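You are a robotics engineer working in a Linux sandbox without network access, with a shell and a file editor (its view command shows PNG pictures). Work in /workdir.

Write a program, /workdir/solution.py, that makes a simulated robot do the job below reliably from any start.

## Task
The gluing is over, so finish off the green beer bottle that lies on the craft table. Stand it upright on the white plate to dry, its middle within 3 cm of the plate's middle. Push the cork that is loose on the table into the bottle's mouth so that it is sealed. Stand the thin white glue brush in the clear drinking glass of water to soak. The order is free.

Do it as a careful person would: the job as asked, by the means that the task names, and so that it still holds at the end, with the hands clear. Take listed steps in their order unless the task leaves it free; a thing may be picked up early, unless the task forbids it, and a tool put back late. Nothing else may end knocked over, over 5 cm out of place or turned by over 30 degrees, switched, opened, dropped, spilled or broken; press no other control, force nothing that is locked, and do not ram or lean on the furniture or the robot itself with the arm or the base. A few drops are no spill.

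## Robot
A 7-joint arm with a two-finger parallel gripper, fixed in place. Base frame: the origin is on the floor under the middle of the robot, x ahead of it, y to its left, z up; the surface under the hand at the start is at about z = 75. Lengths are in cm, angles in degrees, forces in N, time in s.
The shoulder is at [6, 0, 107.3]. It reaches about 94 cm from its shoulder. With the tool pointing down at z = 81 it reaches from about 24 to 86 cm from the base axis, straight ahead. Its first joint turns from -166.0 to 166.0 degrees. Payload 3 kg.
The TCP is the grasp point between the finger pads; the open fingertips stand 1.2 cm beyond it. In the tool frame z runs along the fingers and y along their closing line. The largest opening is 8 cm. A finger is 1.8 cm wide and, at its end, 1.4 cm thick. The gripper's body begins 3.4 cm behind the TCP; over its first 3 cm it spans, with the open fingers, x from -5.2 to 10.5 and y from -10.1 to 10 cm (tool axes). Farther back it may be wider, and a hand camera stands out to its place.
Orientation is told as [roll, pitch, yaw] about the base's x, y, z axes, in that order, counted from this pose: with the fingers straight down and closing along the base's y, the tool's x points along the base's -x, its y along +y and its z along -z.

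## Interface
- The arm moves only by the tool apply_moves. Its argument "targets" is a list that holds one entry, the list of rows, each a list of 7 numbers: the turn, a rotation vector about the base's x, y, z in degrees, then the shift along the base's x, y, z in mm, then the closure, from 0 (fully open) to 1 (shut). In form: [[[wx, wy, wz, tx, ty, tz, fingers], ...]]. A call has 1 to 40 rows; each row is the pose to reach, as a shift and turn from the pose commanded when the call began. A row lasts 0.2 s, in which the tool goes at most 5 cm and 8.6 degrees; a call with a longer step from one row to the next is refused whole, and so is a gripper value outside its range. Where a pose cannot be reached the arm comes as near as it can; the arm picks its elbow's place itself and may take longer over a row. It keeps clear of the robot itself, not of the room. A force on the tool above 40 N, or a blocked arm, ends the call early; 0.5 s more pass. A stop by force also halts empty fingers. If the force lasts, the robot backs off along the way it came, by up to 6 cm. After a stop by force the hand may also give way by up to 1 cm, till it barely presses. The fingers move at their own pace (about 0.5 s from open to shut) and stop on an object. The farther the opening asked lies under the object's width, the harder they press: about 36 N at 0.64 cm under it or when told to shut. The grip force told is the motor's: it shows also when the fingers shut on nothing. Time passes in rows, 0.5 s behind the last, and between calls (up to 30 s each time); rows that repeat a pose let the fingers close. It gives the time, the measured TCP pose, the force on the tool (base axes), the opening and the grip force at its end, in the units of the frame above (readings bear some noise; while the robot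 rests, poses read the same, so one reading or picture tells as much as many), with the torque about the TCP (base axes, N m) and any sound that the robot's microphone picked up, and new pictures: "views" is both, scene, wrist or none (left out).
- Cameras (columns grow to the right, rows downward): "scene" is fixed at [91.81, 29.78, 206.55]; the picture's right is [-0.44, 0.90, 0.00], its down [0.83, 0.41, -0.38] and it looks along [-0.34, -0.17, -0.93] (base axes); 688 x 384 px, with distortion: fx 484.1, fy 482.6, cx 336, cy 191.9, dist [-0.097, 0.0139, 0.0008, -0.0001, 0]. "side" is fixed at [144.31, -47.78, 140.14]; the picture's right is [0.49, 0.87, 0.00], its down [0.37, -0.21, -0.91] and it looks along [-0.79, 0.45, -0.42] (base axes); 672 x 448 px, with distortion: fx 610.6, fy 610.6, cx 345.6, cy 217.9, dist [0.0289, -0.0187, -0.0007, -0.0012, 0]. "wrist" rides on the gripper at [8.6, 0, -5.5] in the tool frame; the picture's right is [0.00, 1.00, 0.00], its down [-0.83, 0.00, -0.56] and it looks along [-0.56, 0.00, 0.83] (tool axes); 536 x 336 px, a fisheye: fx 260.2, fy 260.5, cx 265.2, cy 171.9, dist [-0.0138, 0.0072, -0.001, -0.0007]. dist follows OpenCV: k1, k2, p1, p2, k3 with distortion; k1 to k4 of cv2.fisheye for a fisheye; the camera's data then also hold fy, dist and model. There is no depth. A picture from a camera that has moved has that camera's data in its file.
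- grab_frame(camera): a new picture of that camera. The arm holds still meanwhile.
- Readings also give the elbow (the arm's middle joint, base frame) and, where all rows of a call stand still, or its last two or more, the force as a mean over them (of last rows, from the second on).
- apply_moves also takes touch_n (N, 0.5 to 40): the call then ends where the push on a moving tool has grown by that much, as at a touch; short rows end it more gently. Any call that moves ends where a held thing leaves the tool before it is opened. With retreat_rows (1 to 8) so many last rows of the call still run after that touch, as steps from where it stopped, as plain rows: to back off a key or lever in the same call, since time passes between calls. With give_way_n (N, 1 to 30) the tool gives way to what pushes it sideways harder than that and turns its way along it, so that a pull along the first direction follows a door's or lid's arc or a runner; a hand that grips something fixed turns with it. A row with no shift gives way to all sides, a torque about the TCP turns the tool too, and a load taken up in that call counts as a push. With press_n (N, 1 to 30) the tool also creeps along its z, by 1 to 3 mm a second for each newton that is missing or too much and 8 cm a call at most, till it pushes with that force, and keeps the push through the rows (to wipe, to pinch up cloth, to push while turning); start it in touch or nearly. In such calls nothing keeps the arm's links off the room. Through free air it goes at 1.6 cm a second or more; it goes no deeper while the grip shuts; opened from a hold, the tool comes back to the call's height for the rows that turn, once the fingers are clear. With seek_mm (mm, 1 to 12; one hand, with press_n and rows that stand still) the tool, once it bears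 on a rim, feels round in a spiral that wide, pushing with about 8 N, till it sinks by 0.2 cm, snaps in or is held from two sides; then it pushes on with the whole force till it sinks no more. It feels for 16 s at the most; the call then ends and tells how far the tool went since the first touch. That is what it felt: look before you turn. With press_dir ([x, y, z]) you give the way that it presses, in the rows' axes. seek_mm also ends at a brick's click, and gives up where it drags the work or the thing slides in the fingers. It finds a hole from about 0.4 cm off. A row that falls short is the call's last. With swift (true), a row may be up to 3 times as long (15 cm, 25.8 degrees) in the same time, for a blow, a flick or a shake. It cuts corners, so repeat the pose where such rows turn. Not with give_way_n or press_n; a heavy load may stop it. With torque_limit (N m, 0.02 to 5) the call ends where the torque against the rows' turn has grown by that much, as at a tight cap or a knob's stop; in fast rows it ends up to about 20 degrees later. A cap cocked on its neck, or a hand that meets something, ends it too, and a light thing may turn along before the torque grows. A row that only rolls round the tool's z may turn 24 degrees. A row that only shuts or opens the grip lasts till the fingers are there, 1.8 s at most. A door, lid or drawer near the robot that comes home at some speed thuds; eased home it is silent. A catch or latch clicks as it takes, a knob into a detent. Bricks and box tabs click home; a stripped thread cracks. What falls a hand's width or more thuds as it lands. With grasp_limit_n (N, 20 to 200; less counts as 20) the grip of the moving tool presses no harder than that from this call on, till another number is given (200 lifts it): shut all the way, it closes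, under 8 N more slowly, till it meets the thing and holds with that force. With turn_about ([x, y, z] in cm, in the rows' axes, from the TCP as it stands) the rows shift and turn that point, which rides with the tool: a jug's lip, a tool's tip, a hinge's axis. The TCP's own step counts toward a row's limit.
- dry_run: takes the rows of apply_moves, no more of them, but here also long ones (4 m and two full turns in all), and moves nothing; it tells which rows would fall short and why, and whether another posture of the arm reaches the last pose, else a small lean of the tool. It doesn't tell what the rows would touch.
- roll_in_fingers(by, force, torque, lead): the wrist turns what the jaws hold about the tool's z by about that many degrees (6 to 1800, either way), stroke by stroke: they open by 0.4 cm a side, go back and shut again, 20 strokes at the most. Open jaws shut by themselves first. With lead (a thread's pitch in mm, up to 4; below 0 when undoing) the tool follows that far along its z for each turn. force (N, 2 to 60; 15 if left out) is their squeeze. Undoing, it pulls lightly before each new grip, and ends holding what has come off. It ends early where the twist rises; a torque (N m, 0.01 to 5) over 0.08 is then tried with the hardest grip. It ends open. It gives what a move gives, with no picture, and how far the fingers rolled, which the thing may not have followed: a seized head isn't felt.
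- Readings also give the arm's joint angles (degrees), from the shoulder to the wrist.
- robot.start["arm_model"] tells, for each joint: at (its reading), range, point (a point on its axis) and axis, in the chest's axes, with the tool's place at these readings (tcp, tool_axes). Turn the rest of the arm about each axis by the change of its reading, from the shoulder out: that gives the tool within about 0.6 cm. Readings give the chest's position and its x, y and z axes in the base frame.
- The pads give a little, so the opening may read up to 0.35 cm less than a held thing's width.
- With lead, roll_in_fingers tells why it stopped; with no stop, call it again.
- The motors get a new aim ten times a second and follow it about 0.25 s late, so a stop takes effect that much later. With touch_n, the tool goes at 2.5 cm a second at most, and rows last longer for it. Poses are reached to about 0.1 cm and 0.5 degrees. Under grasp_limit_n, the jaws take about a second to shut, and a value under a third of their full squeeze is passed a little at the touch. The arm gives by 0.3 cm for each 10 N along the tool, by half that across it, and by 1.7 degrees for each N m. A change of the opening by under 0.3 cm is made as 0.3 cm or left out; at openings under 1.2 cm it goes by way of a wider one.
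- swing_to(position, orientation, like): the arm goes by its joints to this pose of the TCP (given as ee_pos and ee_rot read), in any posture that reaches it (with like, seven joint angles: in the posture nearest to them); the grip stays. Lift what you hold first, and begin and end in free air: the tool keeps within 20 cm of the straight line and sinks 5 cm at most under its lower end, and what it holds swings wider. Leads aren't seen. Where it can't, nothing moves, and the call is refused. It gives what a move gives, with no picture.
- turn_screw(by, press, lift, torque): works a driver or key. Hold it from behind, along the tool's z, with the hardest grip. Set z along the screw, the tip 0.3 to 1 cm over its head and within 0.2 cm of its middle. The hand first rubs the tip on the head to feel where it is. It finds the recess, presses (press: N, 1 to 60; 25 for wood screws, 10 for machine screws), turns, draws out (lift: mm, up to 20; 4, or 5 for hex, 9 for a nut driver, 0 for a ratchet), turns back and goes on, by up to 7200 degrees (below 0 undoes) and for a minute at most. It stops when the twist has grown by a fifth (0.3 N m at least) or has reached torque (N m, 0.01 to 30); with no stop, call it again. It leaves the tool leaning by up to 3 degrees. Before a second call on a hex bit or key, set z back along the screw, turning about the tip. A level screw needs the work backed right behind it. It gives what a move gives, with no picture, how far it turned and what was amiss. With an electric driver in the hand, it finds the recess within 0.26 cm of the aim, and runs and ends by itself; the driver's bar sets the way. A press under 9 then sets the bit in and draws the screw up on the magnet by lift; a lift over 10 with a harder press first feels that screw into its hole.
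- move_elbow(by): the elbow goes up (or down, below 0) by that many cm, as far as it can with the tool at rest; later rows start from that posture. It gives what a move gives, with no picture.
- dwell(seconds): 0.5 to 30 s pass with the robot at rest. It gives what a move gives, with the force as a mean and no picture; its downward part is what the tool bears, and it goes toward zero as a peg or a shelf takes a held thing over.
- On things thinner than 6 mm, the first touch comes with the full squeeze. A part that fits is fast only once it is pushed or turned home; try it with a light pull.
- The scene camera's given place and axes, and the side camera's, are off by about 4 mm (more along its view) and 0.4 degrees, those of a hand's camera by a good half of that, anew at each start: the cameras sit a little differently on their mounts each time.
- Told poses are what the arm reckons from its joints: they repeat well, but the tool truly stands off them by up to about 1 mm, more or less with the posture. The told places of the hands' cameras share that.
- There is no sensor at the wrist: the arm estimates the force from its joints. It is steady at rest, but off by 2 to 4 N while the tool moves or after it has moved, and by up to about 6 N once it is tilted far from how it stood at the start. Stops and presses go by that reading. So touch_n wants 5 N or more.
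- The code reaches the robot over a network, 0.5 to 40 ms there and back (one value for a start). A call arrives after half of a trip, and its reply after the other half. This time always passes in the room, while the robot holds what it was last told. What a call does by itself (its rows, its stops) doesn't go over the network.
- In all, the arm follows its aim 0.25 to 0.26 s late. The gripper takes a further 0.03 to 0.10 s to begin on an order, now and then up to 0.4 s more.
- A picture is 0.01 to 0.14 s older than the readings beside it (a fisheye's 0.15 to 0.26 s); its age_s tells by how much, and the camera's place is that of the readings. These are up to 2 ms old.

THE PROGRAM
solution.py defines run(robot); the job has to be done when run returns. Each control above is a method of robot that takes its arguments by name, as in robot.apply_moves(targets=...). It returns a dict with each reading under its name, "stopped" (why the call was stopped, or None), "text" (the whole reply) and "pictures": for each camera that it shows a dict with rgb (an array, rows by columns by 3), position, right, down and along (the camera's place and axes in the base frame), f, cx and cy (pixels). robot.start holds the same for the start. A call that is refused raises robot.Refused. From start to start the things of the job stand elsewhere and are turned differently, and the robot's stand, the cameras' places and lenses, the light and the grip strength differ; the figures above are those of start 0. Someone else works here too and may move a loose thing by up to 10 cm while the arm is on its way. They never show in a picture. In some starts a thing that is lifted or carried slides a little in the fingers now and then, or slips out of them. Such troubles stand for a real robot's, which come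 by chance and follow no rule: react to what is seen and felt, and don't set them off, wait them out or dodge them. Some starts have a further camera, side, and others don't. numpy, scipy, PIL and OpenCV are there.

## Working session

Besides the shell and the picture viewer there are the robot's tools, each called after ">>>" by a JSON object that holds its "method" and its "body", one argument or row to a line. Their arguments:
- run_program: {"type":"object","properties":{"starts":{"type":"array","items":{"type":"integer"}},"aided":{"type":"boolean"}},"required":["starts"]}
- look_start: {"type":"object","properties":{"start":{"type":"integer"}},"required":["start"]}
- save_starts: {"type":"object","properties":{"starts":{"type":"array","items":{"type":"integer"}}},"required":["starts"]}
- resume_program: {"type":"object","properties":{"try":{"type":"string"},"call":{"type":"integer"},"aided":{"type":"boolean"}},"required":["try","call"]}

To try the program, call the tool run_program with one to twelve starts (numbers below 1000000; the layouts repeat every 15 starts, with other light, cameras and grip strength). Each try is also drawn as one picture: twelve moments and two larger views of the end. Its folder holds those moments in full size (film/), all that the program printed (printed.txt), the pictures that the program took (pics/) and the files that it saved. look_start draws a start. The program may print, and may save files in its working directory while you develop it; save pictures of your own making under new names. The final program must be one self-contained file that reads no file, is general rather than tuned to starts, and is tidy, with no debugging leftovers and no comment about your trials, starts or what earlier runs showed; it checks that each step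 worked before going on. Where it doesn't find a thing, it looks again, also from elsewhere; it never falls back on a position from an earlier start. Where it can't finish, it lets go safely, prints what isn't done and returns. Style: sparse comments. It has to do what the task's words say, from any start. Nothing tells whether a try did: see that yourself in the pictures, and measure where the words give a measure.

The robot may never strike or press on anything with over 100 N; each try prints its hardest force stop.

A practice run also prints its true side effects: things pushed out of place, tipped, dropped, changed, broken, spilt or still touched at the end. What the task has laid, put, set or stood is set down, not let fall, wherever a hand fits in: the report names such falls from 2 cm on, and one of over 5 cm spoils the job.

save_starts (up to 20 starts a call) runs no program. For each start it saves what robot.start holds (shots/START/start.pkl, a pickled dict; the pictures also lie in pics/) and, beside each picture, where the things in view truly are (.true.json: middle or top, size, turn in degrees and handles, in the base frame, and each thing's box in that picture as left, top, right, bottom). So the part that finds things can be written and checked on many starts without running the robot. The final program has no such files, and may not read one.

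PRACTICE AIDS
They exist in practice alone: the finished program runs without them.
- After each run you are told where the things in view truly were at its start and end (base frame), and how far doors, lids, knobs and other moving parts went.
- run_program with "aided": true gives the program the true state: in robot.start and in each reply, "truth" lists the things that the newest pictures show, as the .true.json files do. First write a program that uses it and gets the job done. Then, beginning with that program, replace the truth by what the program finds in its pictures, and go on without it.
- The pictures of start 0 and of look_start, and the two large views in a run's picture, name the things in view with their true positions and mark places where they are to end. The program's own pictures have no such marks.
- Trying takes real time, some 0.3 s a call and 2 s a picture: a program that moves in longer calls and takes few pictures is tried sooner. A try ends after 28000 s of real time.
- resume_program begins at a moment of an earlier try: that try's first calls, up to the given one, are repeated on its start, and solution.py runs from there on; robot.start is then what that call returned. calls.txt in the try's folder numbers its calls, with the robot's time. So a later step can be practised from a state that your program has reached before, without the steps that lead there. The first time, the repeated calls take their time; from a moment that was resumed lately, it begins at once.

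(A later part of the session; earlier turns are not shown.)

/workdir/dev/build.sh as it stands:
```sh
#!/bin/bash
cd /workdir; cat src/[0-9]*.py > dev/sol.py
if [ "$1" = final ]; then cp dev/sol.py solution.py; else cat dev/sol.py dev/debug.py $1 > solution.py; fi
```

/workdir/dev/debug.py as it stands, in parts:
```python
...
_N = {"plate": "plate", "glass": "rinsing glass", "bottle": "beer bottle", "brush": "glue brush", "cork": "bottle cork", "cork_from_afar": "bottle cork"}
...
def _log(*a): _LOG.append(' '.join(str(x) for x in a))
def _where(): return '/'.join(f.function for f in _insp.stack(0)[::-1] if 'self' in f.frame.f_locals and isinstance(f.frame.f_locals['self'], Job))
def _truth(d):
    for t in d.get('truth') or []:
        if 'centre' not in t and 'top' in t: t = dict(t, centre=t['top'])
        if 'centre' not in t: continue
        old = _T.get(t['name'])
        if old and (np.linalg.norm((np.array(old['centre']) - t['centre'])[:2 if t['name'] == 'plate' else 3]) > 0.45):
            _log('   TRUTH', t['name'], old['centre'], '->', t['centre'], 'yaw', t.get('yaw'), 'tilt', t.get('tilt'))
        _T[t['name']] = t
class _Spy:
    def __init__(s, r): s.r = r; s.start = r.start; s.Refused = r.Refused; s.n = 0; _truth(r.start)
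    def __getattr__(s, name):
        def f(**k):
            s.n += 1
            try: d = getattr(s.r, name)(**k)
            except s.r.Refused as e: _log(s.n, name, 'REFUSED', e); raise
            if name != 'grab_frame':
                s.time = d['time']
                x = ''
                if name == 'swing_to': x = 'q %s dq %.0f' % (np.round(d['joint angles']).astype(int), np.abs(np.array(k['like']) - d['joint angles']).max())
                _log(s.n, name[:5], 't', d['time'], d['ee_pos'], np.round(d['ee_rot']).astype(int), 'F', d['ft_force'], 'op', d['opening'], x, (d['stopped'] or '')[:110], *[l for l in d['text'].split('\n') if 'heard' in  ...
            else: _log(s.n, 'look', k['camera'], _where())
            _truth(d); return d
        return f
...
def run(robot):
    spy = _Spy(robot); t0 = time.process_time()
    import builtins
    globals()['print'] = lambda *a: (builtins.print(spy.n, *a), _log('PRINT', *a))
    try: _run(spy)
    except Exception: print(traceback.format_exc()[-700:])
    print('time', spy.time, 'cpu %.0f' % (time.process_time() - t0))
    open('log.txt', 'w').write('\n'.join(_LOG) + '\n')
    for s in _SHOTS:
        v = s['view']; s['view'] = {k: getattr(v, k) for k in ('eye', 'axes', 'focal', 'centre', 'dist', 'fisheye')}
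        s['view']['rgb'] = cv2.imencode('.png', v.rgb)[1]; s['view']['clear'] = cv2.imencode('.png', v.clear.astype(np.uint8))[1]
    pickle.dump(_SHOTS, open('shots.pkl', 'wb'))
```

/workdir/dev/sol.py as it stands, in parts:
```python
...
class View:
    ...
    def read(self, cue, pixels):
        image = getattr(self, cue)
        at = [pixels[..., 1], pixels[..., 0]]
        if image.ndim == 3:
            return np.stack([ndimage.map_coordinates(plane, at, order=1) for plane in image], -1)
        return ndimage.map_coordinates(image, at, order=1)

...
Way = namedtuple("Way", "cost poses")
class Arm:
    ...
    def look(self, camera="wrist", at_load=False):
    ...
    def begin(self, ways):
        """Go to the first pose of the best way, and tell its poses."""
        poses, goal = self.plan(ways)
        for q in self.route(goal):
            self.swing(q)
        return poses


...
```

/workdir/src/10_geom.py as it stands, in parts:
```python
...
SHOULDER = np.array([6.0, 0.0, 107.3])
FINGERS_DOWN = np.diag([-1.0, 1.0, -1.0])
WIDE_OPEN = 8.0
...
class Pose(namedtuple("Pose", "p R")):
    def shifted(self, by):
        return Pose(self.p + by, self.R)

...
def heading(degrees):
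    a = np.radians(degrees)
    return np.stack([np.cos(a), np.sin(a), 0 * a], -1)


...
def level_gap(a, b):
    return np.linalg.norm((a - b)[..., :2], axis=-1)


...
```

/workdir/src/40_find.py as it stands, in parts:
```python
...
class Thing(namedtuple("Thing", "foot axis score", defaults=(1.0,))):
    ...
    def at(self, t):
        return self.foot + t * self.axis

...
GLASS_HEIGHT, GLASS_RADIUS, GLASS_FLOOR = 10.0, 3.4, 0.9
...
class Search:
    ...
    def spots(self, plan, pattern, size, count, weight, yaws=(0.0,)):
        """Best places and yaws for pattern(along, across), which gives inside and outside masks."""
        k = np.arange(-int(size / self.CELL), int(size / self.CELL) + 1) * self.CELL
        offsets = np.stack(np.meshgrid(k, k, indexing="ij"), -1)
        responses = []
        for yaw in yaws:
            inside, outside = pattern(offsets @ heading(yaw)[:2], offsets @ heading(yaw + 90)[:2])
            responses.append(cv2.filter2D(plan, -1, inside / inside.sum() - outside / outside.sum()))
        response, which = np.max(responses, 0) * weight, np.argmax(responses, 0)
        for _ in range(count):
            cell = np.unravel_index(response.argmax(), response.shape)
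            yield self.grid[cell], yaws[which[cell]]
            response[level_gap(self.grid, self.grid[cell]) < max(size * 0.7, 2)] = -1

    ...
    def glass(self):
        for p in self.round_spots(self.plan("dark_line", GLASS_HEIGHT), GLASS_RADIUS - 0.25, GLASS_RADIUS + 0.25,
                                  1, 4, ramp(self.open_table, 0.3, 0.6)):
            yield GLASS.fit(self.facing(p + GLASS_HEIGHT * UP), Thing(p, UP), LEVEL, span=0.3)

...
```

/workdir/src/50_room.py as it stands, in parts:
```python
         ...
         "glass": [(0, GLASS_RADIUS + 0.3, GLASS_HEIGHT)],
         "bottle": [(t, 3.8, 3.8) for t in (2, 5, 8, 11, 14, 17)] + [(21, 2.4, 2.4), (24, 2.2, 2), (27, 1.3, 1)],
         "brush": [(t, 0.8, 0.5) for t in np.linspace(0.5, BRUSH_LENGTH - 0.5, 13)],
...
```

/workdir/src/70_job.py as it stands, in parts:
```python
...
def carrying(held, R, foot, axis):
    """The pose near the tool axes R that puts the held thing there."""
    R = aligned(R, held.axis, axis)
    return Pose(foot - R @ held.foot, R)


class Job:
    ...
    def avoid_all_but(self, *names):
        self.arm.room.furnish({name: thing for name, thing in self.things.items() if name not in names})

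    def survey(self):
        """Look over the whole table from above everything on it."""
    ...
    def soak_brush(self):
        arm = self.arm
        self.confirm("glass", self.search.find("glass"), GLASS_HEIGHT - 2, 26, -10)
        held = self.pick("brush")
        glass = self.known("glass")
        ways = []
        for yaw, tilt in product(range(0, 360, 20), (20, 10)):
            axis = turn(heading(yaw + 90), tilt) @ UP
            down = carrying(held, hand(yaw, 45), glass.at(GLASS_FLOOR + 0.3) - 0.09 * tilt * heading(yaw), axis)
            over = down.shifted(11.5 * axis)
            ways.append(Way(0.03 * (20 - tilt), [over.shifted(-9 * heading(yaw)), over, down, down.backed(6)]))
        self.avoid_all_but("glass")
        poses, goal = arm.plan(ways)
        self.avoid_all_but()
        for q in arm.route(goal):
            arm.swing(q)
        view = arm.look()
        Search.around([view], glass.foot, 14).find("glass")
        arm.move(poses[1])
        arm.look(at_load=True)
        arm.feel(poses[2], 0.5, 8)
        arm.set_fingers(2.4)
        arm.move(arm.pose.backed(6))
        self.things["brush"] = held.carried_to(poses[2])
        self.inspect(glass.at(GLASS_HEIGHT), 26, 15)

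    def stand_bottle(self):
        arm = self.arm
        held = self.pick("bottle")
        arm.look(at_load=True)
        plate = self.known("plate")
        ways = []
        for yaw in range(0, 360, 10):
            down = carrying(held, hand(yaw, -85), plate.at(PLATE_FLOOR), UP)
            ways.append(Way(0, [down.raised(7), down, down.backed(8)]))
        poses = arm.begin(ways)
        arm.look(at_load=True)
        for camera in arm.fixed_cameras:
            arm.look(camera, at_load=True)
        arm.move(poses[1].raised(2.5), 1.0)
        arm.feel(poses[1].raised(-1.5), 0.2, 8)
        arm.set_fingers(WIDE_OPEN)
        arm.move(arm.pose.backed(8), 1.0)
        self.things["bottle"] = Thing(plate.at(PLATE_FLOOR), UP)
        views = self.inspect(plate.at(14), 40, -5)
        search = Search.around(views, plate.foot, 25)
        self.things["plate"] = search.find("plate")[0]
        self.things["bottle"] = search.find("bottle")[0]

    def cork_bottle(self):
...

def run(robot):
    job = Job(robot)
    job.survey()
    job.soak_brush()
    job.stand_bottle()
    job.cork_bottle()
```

```bash
cd /workdir && cut -c1-190 runs/006_start0/log.txt | grep -v "look.*survey"
```

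```text
2 swing t 2.2 [22.3, -34.29, 111.01] [  0   8 -64] F [1.5, -1.2, 0.4] op 8.0 q [-65 -26   0 138   0  76   0] dq 0 
5 swing t 4.0 [39.38, -18.2, 111.0] [  0   8 -29] F [-0.8, -2.5, -1.3] op 8.0 q [-28 -26   0 138   0  76   0] dq 0 
7 swing t 5.8 [43.72, 4.7, 110.96] [0 8 7] F [-0.2, -1.8, 1.3] op 8.0 q [  7 -26   0 138   0  76   0] dq 0 
9 swing t 7.5 [33.74, 25.91, 110.98] [ 0  8 43] F [-0.8, -1.5, 0.0] op 8.0 q [ 42 -26   1 138   0  76   0] dq 1 
   TRUTH paint bottle cap [35.0, 38.7, 85.0] -> [33.9, 40.6, 86.2] yaw 110.0 tilt 0
   TRUTH paint bottle cap [33.9, 40.6, 86.2] -> [35.0, 38.7, 85.0] yaw 60.0 tilt 0
   TRUTH paint bottle [35.0, 38.7, 80.4] -> [33.9, 40.6, 81.0] yaw 110.0 tilt 0
   TRUTH paint bottle cap [35.0, 38.7, 85.0] -> [33.9, 40.6, 86.2] yaw 110.0 tilt 0
   TRUTH paint bottle cap [33.9, 40.6, 86.2] -> [35.0, 38.7, 85.0] yaw 60.0 tilt 0
   TRUTH paint bottle [33.9, 40.6, 81.0] -> [35.0, 38.7, 80.4] yaw 60.0 tilt 0
   TRUTH paint bottle [35.0, 38.7, 80.4] -> [33.9, 40.6, 81.0] yaw 110.0 tilt 0
   TRUTH paint bottle cap [35.0, 38.7, 85.0] -> [33.9, 40.6, 86.2] yaw 110.0 tilt 0
   TRUTH paint bottle cap [33.9, 40.6, 86.2] -> [35.0, 38.7, 85.0] yaw 60.0 tilt 0
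   TRUTH paint bottle [33.9, 40.6, 81.0] -> [35.0, 38.7, 80.4] yaw 60.0 tilt 0
   TRUTH paint bottle [35.0, 38.7, 80.4] -> [33.9, 40.6, 81.0] yaw 110.0 tilt 0
12 swing t 9.2 [44.74, 36.08, 114.09] [ 0  8 43] F [-1.2, -1.2, -2.2] op 8.0 q [ 41   0   2 107   0  81   0] dq 1 
   TRUTH paint bottle cap [35.0, 38.7, 85.0] -> [33.9, 40.6, 86.2] yaw 110.0 tilt 0
   TRUTH paint bottle cap [33.9, 40.6, 86.2] -> [35.0, 38.7, 85.0] yaw 60.0 tilt 0
   TRUTH paint bottle [33.9, 40.6, 81.0] -> [35.0, 38.7, 80.4] yaw 60.0 tilt 0
13 swing t 10.8 [54.3, 44.94, 111.01] [ 0  8 43] F [-1.1, -2.0, 0.6] op 8.0 q [41 25  2 76 -1 86  0] dq 2 
   TRUTH paint bottle cap [35.0, 38.7, 85.0] -> [33.9, 40.6, 86.2] yaw 110.0 tilt 0
   TRUTH paint bottle cap [33.9, 40.6, 86.2] -> [35.0, 38.7, 85.0] yaw 60.0 tilt 0
   TRUTH paint bottle [35.0, 38.7, 80.4] -> [33.9, 40.6, 81.0] yaw 110.0 tilt 0
   TRUTH paint bottle [33.9, 40.6, 81.0] -> [35.0, 38.7, 80.4] yaw 60.0 tilt 0
   TRUTH paint bottle cap [35.0, 38.7, 85.0] -> [33.9, 40.6, 86.2] yaw 110.0 tilt 0
   TRUTH paint bottle cap [33.9, 40.6, 86.2] -> [35.0, 38.7, 85.0] yaw 60.0 tilt 0
   TRUTH paint bottle [35.0, 38.7, 80.4] -> [33.9, 40.6, 81.0] yaw 110.0 tilt 0
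   TRUTH paint bottle [33.9, 40.6, 81.0] -> [35.0, 38.7, 80.4] yaw 60.0 tilt 0
15 swing t 13.3 [71.42, 8.19, 111.05] [0 8 7] F [-0.2, 0.5, 0.2] op 8.0 q [ 7 25  0 76  0 87  0] dq 1 
17 swing t 15.0 [63.7, -31.73, 111.04] [  0   8 -29] F [0.2, -0.8, -2.2] op 8.0 q [-28  25  -1  77   1  86   0] dq 1 
19 swing t 16.9 [34.27, -59.52, 110.96] [  0   8 -64] F [-0.6, -0.9, -0.4] op 8.0 q [-63  25  -2  77   1  86  -1] dq 2 
   find plate scores [0.96] at [64.54 24.31 75.  ] [0. 0. 1.] err [-0.06  0.01 -0.3 ] cpu 0.5
   find glass scores [0.44, 0.17] at [62.75 -9.56 80.  ] [0. 0. 1.] err [0.05 0.04 0.  ] cpu 0.5
   find bottle scores [0.64, 0.41, 0.34] at [41.29 14.15 78.75] [-0.53  0.85  0.  ] err [-0.11  0.15  0.05] cpu 1.3
   find brush scores [0.69, 0.68, 0.68] at [49.3  33.04 75.4 ] [0.34 0.94 0.  ] err [ 0.   -0.06  0.  ] cpu 0.8
   find glass scores [0.44, 0.17] at [62.75 -9.56 80.  ] [0. 0. 1.] err [0.05 0.04 0.  ] cpu 0.4
   plan soak_brush/confirm/inspect way [(0, 0.0)] gap/strain 13.9#-2/0.0 cpu 0.1
21 swing t 23.2 [60.11, -6.95, 99.87] [  0  10 -45] F [-1.8, -1.2, -1.4] op 8.0 q [-30   9  21 117   3  62  35] dq 4 
22 look wrist soak_brush/confirm/inspect
   plan soak_brush/confirm/inspect way [(0, 0.0)] gap/strain 13.9#-4/0.0 cpu 0.1
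23 swing t 26.5 [59.62, -11.24, 99.88] [ 0 10 25] F [-1.1, 1.3, -1.7] op 8.0 q [-32   9  22 117 -10  63 -29] dq 2 
24 look wrist soak_brush/confirm/inspect
   find glass scores [0.68] at [62.68 -9.57 80.  ] [0. 0. 1.] err [-0.02  0.03  0.  ] cpu 0.1
25 apply t 28.4 [59.62, -11.24, 99.89] [ 0 10 25] F [-1.2, 1.6, -1.5] op 2.37  
   plan soak_brush/pick way [(0, 0.0)] gap/strain 4.2#7/0.0 2.4#0/0.0 cpu 0.2
26 swing t 31.2 [50.74, 37.2, 85.32] [ 0 25 70] F [0.5, -1.3, -0.1] op 2.37 q [ 18  38  29  99 -29  73 -10] dq 0 
   TRUTH paint bottle cap [35.0, 38.7, 85.0] -> [33.9, 40.6, 86.2] yaw 110.0 tilt 0
   TRUTH paint bottle [35.0, 38.7, 80.4] -> [33.9, 40.6, 81.0] yaw 110.0 tilt 0
27 look wrist soak_brush/pick
   TRUTH paint bottle cap [33.9, 40.6, 86.2] -> [35.0, 38.7, 85.0] yaw 60.0 tilt 0
   TRUTH paint bottle [33.9, 40.6, 81.0] -> [35.0, 38.7, 80.4] yaw 60.0 tilt 0
   TRUTH paint bottle cap [35.0, 38.7, 85.0] -> [33.9, 40.6, 86.2] yaw 110.0 tilt 0
   TRUTH paint bottle [35.0, 38.7, 80.4] -> [33.9, 40.6, 81.0] yaw 110.0 tilt 0
   find brush scores [0.66, 0.53, 0.52] at [49.15 32.81 75.4 ] [0.35 0.94 0.  ] err [-0.15 -0.29  0.  ] cpu 0.2
28 apply t 32.7 [50.65, 36.82, 78.3] [ 0 25 70] F [-0.3, -1.4, 2.1] op 2.37  
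   TRUTH paint bottle [33.9, 40.6, 81.0] -> [35.0, 38.7, 80.4] yaw 60.0 tilt 0
   TRUTH paint bottle cap [33.9, 40.6, 86.2] -> [35.0, 38.7, 85.0] yaw 60.0 tilt 0
   TRUTH paint bottle [35.0, 38.7, 80.4] -> [33.9, 40.6, 81.0] yaw 110.0 tilt 0
29 apply t 35.6 [50.76, 36.88, 76.46] [ 0 25 70] F [-0.6, -1.0, 2.0] op 2.37  stopped in row 12: the force on the tool changed by as much as was asked; the commanded pose now lies on the r
   TRUTH paint bottle [33.9, 40.6, 81.0] -> [35.0, 38.7, 80.4] yaw 60.0 tilt 0
   TRUTH paint bottle [35.0, 38.7, 80.4] -> [33.9, 40.6, 81.0] yaw 110.0 tilt 0
30 apply t 36.4 [50.75, 36.85, 76.56] [ 0 25 70] F [-1.3, -1.0, 0.1] op 2.37  
   TRUTH paint bottle [33.9, 40.6, 81.0] -> [35.0, 38.7, 80.4] yaw 60.0 tilt 0
   TRUTH paint bottle [35.0, 38.7, 80.4] -> [33.9, 40.6, 81.0] yaw 110.0 tilt 0
31 apply t 37.9 [50.75, 36.85, 76.57] [ 0 25 70] F [-1.3, -1.1, 0.0] op 0.46  
   TRUTH paint bottle [33.9, 40.6, 81.0] -> [35.0, 38.7, 80.4] yaw 60.0 tilt 0
   TRUTH paint bottle [35.0, 38.7, 80.4] -> [33.9, 40.6, 81.0] yaw 110.0 tilt 0
32 apply t 39.2 [50.74, 36.79, 83.63] [ 0 25 70] F [0.6, -2.0, -1.9] op 0.46  
   TRUTH glue brush [49.4, 33.1, 75.4] -> [49.3, 33.1, 82.4] yaw -110.0 tilt 1
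   TRUTH paint bottle [33.9, 40.6, 81.0] -> [35.0, 38.7, 80.4] yaw 60.0 tilt 0
   TRUTH paint bottle cap [35.0, 38.7, 85.0] -> [33.9, 40.6, 86.2] yaw 110.0 tilt 0
   TRUTH paint bottle [35.0, 38.7, 80.4] -> [33.9, 40.6, 81.0] yaw 110.0 tilt 0
   plan soak_brush way [(12, 0.0)] gap/strain 5.1#-13/0.0 11.9#-13/0.0 3.6#19/0.0 5.4#-13/0.0 cpu 0.5
33 swing t 42.2 [64.43, 13.46, 95.66] [24 -1 91] F [-2.2, 0.2, -2.1] op 0.46 q [-15  34  33  90 -10  84 -71] dq 2 
   TRUTH glue brush [49.3, 33.1, 82.4] -> [63.3, 10.4, 93.0] yaw -100.0 tilt 34
34 swing t 44.5 [64.65, -12.85, 109.89] [ -2 -33 121] F [-2.1, -1.1, -1.5] op 0.46 q [ -49   29   38   81    8   97 -132] dq 3 
   TRUTH glue brush [63.3, 10.4, 93.0] -> [65.3, -13.7, 105.8] yaw -57.0 tilt 57
35 swing t 45.5 [64.43, -12.44, 100.08] [  0 -45 120] F [-1.9, -2.1, 1.4] op 0.46 q [ -51   42   41   81    7   97 -132] dq 1 
   TRUTH glue brush [65.3, -13.7, 105.8] -> [64.6, -12.6, 95.9] yaw -60.0 tilt 69
36 look wrist soak_brush
   find glass scores [0.7, 0.17] at [62.71 -9.39 80.  ] [0. 0. 1.] err [0.01 0.21 0.  ] cpu 0.1
37 apply t 47.2 [59.75, -4.73, 100.07] [  0 -45 120] F [-1.1, -2.0, -1.3] op 0.46  
   TRUTH glue brush [64.6, -12.6, 95.9] -> [59.9, -4.9, 95.8] yaw -60.0 tilt 69
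38 look wrist soak_brush
39 apply t 52.3 [61.89, -8.05, 89.27] [  0 -45 120] F [-1.9, -0.8, 1.5] op 0.46  
   TRUTH glue brush [59.9, -4.9, 95.8] -> [62.0, -8.2, 85.1] yaw -61.0 tilt 69
40 apply t 53.9 [61.89, -8.05, 89.28] [  0 -45 120] F [-2.0, -0.8, 1.4] op 2.37  
   TRUTH glue brush [62.0, -8.2, 85.1] -> [61.7, -7.9, 83.6] yaw -59.0 tilt 61
41 apply t 55.0 [64.01, -11.73, 93.52] [  0 -45 120] F [-2.4, -0.5, -0.9] op 2.37  
   plan soak_brush/inspect way [(0, 0.0)] gap/strain 7.1#-2/0.0 cpu 0.1
42 swing t 58.1 [61.69, -5.32, 102.19] [14  0 36] F [-1.9, 0.4, -1.5] op 2.37 q [-45  13  39 112   3  68 -44] dq 3 
43 swing t 61.1 [55.2, -2.42, 98.85] [  0 -15 -45] F [0.5, -0.4, -0.6] op 2.37 q [-39  -9  38 144  -9  33  51] dq 5 
44 look wrist soak_brush/inspect
   plan soak_brush/inspect way [(0, 0.0)] gap/strain 9.1#19/0.0 cpu 0.1
45 swing t 64.6 [53.37, -14.17, 98.9] [  0 -15  25] F [-1.9, 0.1, -2.0] op 2.37 q [-31  -7  13 142  21  35 -60] dq 5 
46 look wrist soak_brush/inspect
47 apply t 66.4 [53.37, -14.17, 98.9] [  0 -15  25] F [-1.7, 0.5, -2.0] op 8.0  
   plan stand_bottle/pick way [(1, 0.5)] gap/strain 4.3#0/0.0 1.6#24/0.0 cpu 0.0
48 swing t 69.2 [50.0, 1.32, 96.47] [  5  -5 -18] F [0.4, -1.4, -1.4] op 8.0 q [ 16 -12 -15 151   0  34  18] dq 2 
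49 swing t 71.7 [40.8, 14.96, 91.36] [  0   0 -58] F [-0.1, -1.1, 1.1] op 8.0 q [ 63 -16 -44 159 -20  34  95] dq 4 
   TRUTH paint bottle cap [33.9, 40.6, 86.2] -> [35.0, 38.7, 85.0] yaw 60.0 tilt 0
   TRUTH paint bottle cap [35.0, 38.7, 85.0] -> [33.9, 40.6, 86.2] yaw 110.0 tilt 0
   TRUTH paint bottle [33.9, 40.6, 81.0] -> [35.0, 38.7, 80.4] yaw 60.0 tilt 0
50 look wrist stand_bottle/pick
   TRUTH paint bottle cap [33.9, 40.6, 86.2] -> [35.0, 38.7, 85.0] yaw 60.0 tilt 0
   TRUTH paint bottle cap [35.0, 38.7, 85.0] -> [33.9, 40.6, 86.2] yaw 110.0 tilt 0
   find bottle scores [0.64, 0.48, 0.43] at [41.33 13.9  78.75] [-0.53  0.85  0.  ] err [-0.07 -0.1   0.05] cpu 0.3
51 apply t 73.3 [40.87, 14.63, 84.33] [  0   0 -58] F [-1.1, -1.1, -0.1] op 8.0  
   TRUTH paint bottle cap [33.9, 40.6, 86.2] -> [35.0, 38.7, 85.0] yaw 60.0 tilt 0
   TRUTH paint bottle cap [35.0, 38.7, 85.0] -> [33.9, 40.6, 86.2] yaw 110.0 tilt 0
52 apply t 76.4 [40.86, 14.67, 79.38] [  0   0 -58] F [0.2, -0.2, 0.6] op 8.0  
   TRUTH paint bottle cap [33.9, 40.6, 86.2] -> [35.0, 38.7, 85.0] yaw 60.0 tilt 0
   TRUTH paint bottle [35.0, 38.7, 80.4] -> [33.9, 40.6, 81.0] yaw 110.0 tilt 0
53 apply t 78.0 [40.85, 14.68, 79.38] [  0   0 -58] F [0.0, 0.1, 1.1] op 7.5  
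   TRUTH paint bottle [33.9, 40.6, 81.0] -> [35.0, 38.7, 80.4] yaw 60.0 tilt 0
   TRUTH paint bottle [35.0, 38.7, 80.4] -> [33.9, 40.6, 81.0] yaw 110.0 tilt 0
54 apply t 79.4 [40.77, 14.66, 86.41] [  0   0 -58] F [-0.2, -1.1, -5.2] op 7.5  
   TRUTH beer bottle [41.3, 13.9, 78.7] -> [41.3, 13.9, 85.8] yaw -148.0 tilt 89
   TRUTH paint bottle [33.9, 40.6, 81.0] -> [35.0, 38.7, 80.4] yaw 60.0 tilt 0
   TRUTH paint bottle cap [35.0, 38.7, 85.0] -> [33.9, 40.6, 86.2] yaw 110.0 tilt 0
55 look wrist stand_bottle
   TRUTH paint bottle cap [33.9, 40.6, 86.2] -> [35.0, 38.7, 85.0] yaw 60.0 tilt 0
   TRUTH paint bottle cap [35.0, 38.7, 85.0] -> [33.9, 40.6, 86.2] yaw 110.0 tilt 0
   plan stand_bottle way [(24, 0)] gap/strain 3.6#-9/0.0 -0.9#-9/0.0 -0.9#-9/0.0 cpu 0.3
56 swing t 81.0 [40.79, 14.62, 91.46] [  0   0 -58] F [0.0, -0.8, -6.4] op 7.5 q [ 67 -18 -48 159 -22  35  97] dq 1 
   TRUTH beer bottle [41.3, 13.9, 85.8] -> [41.3, 13.9, 90.8] yaw -148.0 tilt 89
   TRUTH paint bottle cap [33.9, 40.6, 86.2] -> [35.0, 38.7, 85.0] yaw 60.0 tilt 0
   TRUTH paint bottle cap [35.0, 38.7, 85.0] -> [33.9, 40.6, 86.2] yaw 110.0 tilt 0
57 swing t 82.1 [40.78, 14.69, 98.42] [  0   0 -58] F [-2.3, -0.8, -6.1] op 7.5 q [ 61 -28 -39 155 -23  50  98] dq 4 
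   TRUTH beer bottle [41.3, 13.9, 90.8] -> [41.3, 13.9, 97.8] yaw -148.0 tilt 89
   TRUTH paint bottle cap [33.9, 40.6, 86.2] -> [35.0, 38.7, 85.0] yaw 60.0 tilt 0
   TRUTH paint bottle cap [35.0, 38.7, 85.0] -> [33.9, 40.6, 86.2] yaw 110.0 tilt 0
   TRUTH paint bottle [35.0, 38.7, 80.4] -> [33.9, 40.6, 81.0] yaw 110.0 tilt 0
58 swing t 83.8 [39.54, 17.34, 96.15] [-15  22 -74] F [-1.7, -1.3, -6.4] op 7.5 q [ 54 -14 -35 149  17  58  80] dq 3 
   TRUTH beer bottle [41.3, 13.9, 97.8] -> [39.5, 16.7, 95.2] yaw -153.0 tilt 67
   TRUTH paint bottle cap [33.9, 40.6, 86.2] -> [35.0, 38.7, 85.0] yaw 60.0 tilt 0
   TRUTH paint bottle cap [35.0, 38.7, 85.0] -> [33.9, 40.6, 86.2] yaw 110.0 tilt 0
   TRUTH paint bottle [33.9, 40.6, 81.0] -> [35.0, 38.7, 80.4] yaw 60.0 tilt 0
   TRUTH paint bottle [35.0, 38.7, 80.4] -> [33.9, 40.6, 81.0] yaw 110.0 tilt 0
59 swing t 85.4 [42.83, 22.86, 95.99] [-24  45 -96] F [-3.0, -1.5, -4.0] op 7.5 q [ 53  -2 -38 143  55  65  65] dq 0 
   TRUTH beer bottle [39.5, 16.7, 95.2] -> [42.5, 22.7, 94.9] yaw -159.0 tilt 44
   TRUTH paint bottle cap [33.9, 40.6, 86.2] -> [35.0, 38.7, 85.0] yaw 60.0 tilt 0
   TRUTH paint bottle cap [35.0, 38.7, 85.0] -> [33.9, 40.6, 86.2] yaw 110.0 tilt 0
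   TRUTH paint bottle [33.9, 40.6, 81.0] -> [35.0, 38.7, 80.4] yaw 60.0 tilt 0
   TRUTH paint bottle [35.0, 38.7, 80.4] -> [33.9, 40.6, 81.0] yaw 110.0 tilt 0
60 swing t 87.0 [52.01, 26.53, 96.77] [ -29   68 -122] F [-4.7, 0.1, -6.1] op 7.5 q [ 48  11 -36 137  93  72  48] dq 0 
   TRUTH beer bottle [42.5, 22.7, 94.9] -> [51.8, 26.9, 95.7] yaw -173.0 tilt 21
   TRUTH paint bottle cap [33.9, 40.6, 86.2] -> [35.0, 38.7, 85.0] yaw 60.0 tilt 0
   TRUTH paint bottle cap [35.0, 38.7, 85.0] -> [33.9, 40.6, 86.2] yaw 110.0 tilt 0
   TRUTH paint bottle [33.9, 40.6, 81.0] -> [35.0, 38.7, 80.4] yaw 60.0 tilt 0
   TRUTH paint bottle [35.0, 38.7, 80.4] -> [33.9, 40.6, 81.0] yaw 110.0 tilt 0
61 swing t 88.6 [64.21, 23.79, 97.17] [ -16   90 -136] F [-3.7, 0.2, -6.5] op 7.5 q [ 40  23 -31 130 131  79  30] dq 4 
   TRUTH beer bottle [51.8, 26.9, 95.7] -> [64.5, 24.4, 96.2] yaw 161.0 tilt 0
   TRUTH paint bottle cap [33.9, 40.6, 86.2] -> [35.0, 38.7, 85.0] yaw 60.0 tilt 0
   TRUTH paint bottle cap [35.0, 38.7, 85.0] -> [33.9, 40.6, 86.2] yaw 110.0 tilt 0
   TRUTH paint bottle [33.9, 40.6, 81.0] -> [35.0, 38.7, 80.4] yaw 60.0 tilt 0
62 look wrist stand_bottle
   TRUTH paint bottle cap [33.9, 40.6, 86.2] -> [35.0, 38.7, 85.0] yaw 60.0 tilt 0
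   TRUTH paint bottle cap [35.0, 38.7, 85.0] -> [33.9, 40.6, 86.2] yaw 110.0 tilt 0
63 look scene stand_bottle
   TRUTH paint bottle cap [33.9, 40.6, 86.2] -> [35.0, 38.7, 85.0] yaw 60.0 tilt 0
   TRUTH paint bottle cap [35.0, 38.7, 85.0] -> [33.9, 40.6, 86.2] yaw 110.0 tilt 0
64 look side stand_bottle
   TRUTH paint bottle cap [33.9, 40.6, 86.2] -> [35.0, 38.7, 85.0] yaw 60.0 tilt 0
   TRUTH paint bottle cap [35.0, 38.7, 85.0] -> [33.9, 40.6, 86.2] yaw 110.0 tilt 0
65 apply t 90.2 [64.2, 23.78, 92.63] [ -12   90 -132] F [-2.5, 1.2, -6.5] op 7.5  
   TRUTH beer bottle [64.5, 24.4, 96.2] -> [64.4, 24.4, 91.6] yaw 161.0 tilt 0
   TRUTH paint bottle cap [33.9, 40.6, 86.2] -> [35.0, 38.7, 85.0] yaw 60.0 tilt 0
   TRUTH paint bottle cap [35.0, 38.7, 85.0] -> [33.9, 40.6, 86.2] yaw 110.0 tilt 0
66 apply t 93.7 [64.28, 23.77, 90.29] [ 46  90 -74] F [-3.3, -1.3, -3.7] op 7.5  stopped in row 15: the force on the tool changed by as much as was asked; the commanded pose now lies on the 
   TRUTH beer bottle [64.4, 24.4, 91.6] -> [64.5, 24.4, 89.3] yaw 161.0 tilt 0
   TRUTH paint bottle cap [33.9, 40.6, 86.2] -> [35.0, 38.7, 85.0] yaw 60.0 tilt 0
67 apply t 95.2 [64.28, 23.77, 90.28] [ 38  90 -82] F [-3.4, -1.6, -0.9] op 8.0  
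68 apply t 97.6 [60.19, 16.81, 90.29] [  20   90 -100] F [-0.8, -2.0, -3.5] op 8.0  
   plan stand_bottle/inspect way [(0, 0.0)] gap/strain 13.1#17/0.0 cpu 0.1
69 swing t 99.3 [61.94, 18.0, 114.73] [154  65  34] F [-2.8, -3.4, -2.8] op 8.0 q [ 33   5 -32 136 127  93  24] dq 2 
70 swing t 101.0 [52.91, 29.27, 113.85] [77 67  0] F [-2.1, -2.7, -0.5] op 8.0 q [ 38   3 -28 126  86  89  29] dq 3 
   TRUTH paint bottle cap [35.0, 38.7, 85.0] -> [33.9, 40.6, 86.2] yaw 110.0 tilt 0
   TRUTH paint bottle [35.0, 38.7, 80.4] -> [33.9, 40.6, 81.0] yaw 110.0 tilt 0
71 swing t 102.7 [48.8, 29.78, 112.36] [ 24  42 -19] F [-1.0, -0.1, -1.0] op 8.0 q [ 42   1 -23 115  44  85  35] dq 6 
   TRUTH paint bottle cap [33.9, 40.6, 86.2] -> [35.0, 38.7, 85.0] yaw 60.0 tilt 0
   TRUTH paint bottle cap [35.0, 38.7, 85.0] -> [33.9, 40.6, 86.2] yaw 110.0 tilt 0
   TRUTH paint bottle [33.9, 40.6, 81.0] -> [35.0, 38.7, 80.4] yaw 60.0 tilt 0
   TRUTH paint bottle [35.0, 38.7, 80.4] -> [33.9, 40.6, 81.0] yaw 110.0 tilt 0
72 swing t 104.4 [52.96, 26.76, 117.73] [  0   5 -12] F [-1.9, -0.5, -0.4] op 8.0 q [ 46  -2 -17 104   3  82  41] dq 9 
   TRUTH paint bottle cap [33.9, 40.6, 86.2] -> [35.0, 38.7, 85.0] yaw 60.0 tilt 0
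   TRUTH paint bottle cap [35.0, 38.7, 85.0] -> [33.9, 40.6, 86.2] yaw 110.0 tilt 0
   TRUTH paint bottle [33.9, 40.6, 81.0] -> [35.0, 38.7, 80.4] yaw 60.0 tilt 0
   TRUTH paint bottle [35.0, 38.7, 80.4] -> [33.9, 40.6, 81.0] yaw 110.0 tilt 0
73 look wrist stand_bottle/inspect
   TRUTH paint bottle cap [33.9, 40.6, 86.2] -> [35.0, 38.7, 85.0] yaw 60.0 tilt 0
   TRUTH paint bottle cap [35.0, 38.7, 85.0] -> [33.9, 40.6, 86.2] yaw 110.0 tilt 0
   TRUTH paint bottle [33.9, 40.6, 81.0] -> [35.0, 38.7, 80.4] yaw 60.0 tilt 0
   TRUTH paint bottle [35.0, 38.7, 80.4] -> [33.9, 40.6, 81.0] yaw 110.0 tilt 0
   plan stand_bottle/inspect way [(0, 0.0)] gap/strain 13.1#17/0.0 cpu 0.1
74 swing t 107.3 [58.34, 14.29, 117.78] [ 0  5 58] F [0.1, -0.6, -1.1] op 8.0 q [ 39  -2 -22 104  -4  81 -40] dq 2 
75 look wrist stand_bottle/inspect
   find plate scores [0.77] at [64.53 24.33 75.  ] [0. 0. 1.] err [-0.07  0.03 -1.1 ] cpu 0.1
   find bottle scores [0.37] at [64.6  24.42 89.25] [0. 0. 1.] err [ 0.    0.02 -0.05] cpu 0.4
   find cork_from_afar scores [0.35, 0.32, 0.18] at [ 96.63 -79.7   76.6 ] [0. 0. 1.] err [  8.63 -84.7    0.  ] cpu 0.3
PRINT ^^^^^^^^^^^^^^^^^^^^^^^^^^^^^^^^^^^^^^^^
                    for yaw, more, far in product((0, -20, 20), (0, -15, 15), (1, 1.25, 1.6))])
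                    ^^^^^^^^^^^^^^^^^^^^^^^^^^^^^^^^^^^^^^^^^^^^^^^^^^^^^^^^^^^^^^^^^^^^^^^^^^^
  File "solution.py", line 734, in begin
    poses, goal = self.plan(ways)
                  ~~~~~~~~~^^^^^^
  File "solution.py", line 1032, in _plan2
    t0 = time.process_time(); ways = list(ways); poses, q = _plan(self, ways, *a, **k); g = []; qq = q[None]
                                                            ~~~~~^^^^^^^^^^^^^^^^^^^^^
  File "solution.py", line 698, in plan
    raise Setback("it is out of reach")
<run_path>.Setback: it is out of reach

PRINT time 107.3 cpu 10
```

```bash
cd /workdir && python3 - <<'EOF'
p='dev/debug.py'; s=open(p).read()
i=s.index('def _truth'); j=s.index('class _Spy')
s=s[:i]+'''_S = dict(pose=None, held=None, inhand=None)
def _truth(d):
    if 'ee_pos' in d:
        _S['pose'] = Pose(np.array(d['ee_pos']), Rotation.from_euler("xyz", d["ee_rot"], degrees=True).as_matrix() @ FINGERS_DOWN)
        o = d['opening']
        _S['held'] = None if d['grip_force'] < 10 or o < .15 else 'glue brush' if o < 1.2 else 'bottle cork' if o < 4 else 'beer bottle'
        if not _S['held']: _S['inhand'] = None
    for t in d.get('truth') or []:
        if 'centre' not in t and 'top' in t: t = dict(t, centre=t['top'])
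        if 'centre' not in t or 'paint' in t['name']: continue
        old = _T.get(t['name'])
        if t['name'] == _S['held']:
            c = (t['centre'] - _S['pose'].p) @ _S['pose'].R
            if _S['inhand'] is None or np.linalg.norm(c - _S['inhand']) > .25:
                _log('   INHAND', t['name'], _S['inhand'], '->', c, 'tilt', t.get('tilt')); _S['inhand'] = c
        elif old and (np.linalg.norm((np.array(old['centre']) - t['centre'])[:2 if t['name'] == 'plate' else 3]) > 0.35):
            _log('   TRUTH', t['name'], old['centre'], '->', t['centre'], 'yaw', old.get('yaw'), t.get('yaw'), 'tilt', t.get('tilt'))
        _T[t['name']] = t
'''+s[j:]
s=s.replace("print(traceback.format_exc()[-700:])","print('CRASH', ' | '.join(l.strip() for l in traceback.format_exc().split('\\n') if '^^' not in l)[-400:])")
s=s.replace("    print('time', spy.time,","    _log('END', *[(k, _T[n]['centre'], _T[n].get('tilt')) for k, n in list(_N.items())[:5] if n in _T])\n    print('time', spy.time,")
s=s.replace("(d['stopped'] or '')[:110]","(d['stopped'] or '')[:60]")
open(p,'w').write(s)

p='src/50_room.py'; s=open(p).read()
s=s.replace("for t in (2, 5, 8, 11, 14, 17)","for t in (3, 5, 8, 11, 14, 17)")
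open(p,'w').write(s)

p='src/40_find.py'; s=open(p).read()
s=s.replace("""np.argmax(responses, 0)
""","""np.argmax(responses, 0)
        response[level_gap(self.grid, SHOULDER) > REACH] = -1
""")
open(p,'w').write(s)
p='src/10_geom.py'; s=open(p).read()
s=s.replace("FINGERS_DOWN = np","REACH = 98.0\nFINGERS_DOWN = np")
open(p,'w').write(s)

p='src/70_job.py'; s=open(p).read()
s=s.replace('''product(range(0, 360, 20), (20, 10)):''','''product(range(0, 360, 20), (24, 14)):''')
s=s.replace('''glass.at(GLASS_FLOOR + 0.3) - 0.09 * tilt * heading(yaw), axis)
            over = down.shifted(11.5 * axis)
            ways.append(Way(0.03 * (20 - tilt)''','''glass.at(GLASS_FLOOR) - 0.085 * tilt * heading(yaw), axis)
            over = carrying(held, down.R, glass.at(GLASS_HEIGHT + 2), axis)
            ways.append(Way(0.05 * (24 - tilt)''')
s=s.replace('''        poses = arm.begin(ways)
        arm.look(at_load=True)
        for camera''','''        self.avoid_all_but("plate")
        poses = arm.begin(ways)
        arm.look(at_load=True)
        for camera''')
i=s.index('def run(')
s=s[:i]+'''def run(robot):
    job = Job(robot)
    try:
        job.survey()
        job.soak_brush()
        job.stand_bottle()
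        job.cork_bottle()
    except Setback as trouble:
        print(trouble)
        for camera in job.arm.fixed_cameras + ["wrist"]:
            job.arm.look(camera)
'''
open(p,'w').write(s)
EOF
cat > dev/lg.sh <<'EOF'
#!/bin/bash
# lg.sh RUN PATTERN [width]: matching log lines, each with the number of the call before it
for d in /workdir/runs/$1*; do echo "== $(basename $d)"; awk -v pat="$2" '/^[0-9]/{n=$1} $0~pat{ if ($0 ~ /^[0-9]/) print; else {sub(/^ +/,""); print n, $0}}' $d/log.txt | tr -s ' ' | cut -c1-${3:-150}; done
EOF
chmod +x dev/lg.sh; bash dev/build.sh && python3 -c "import solution"
```

```text
(no output)
```

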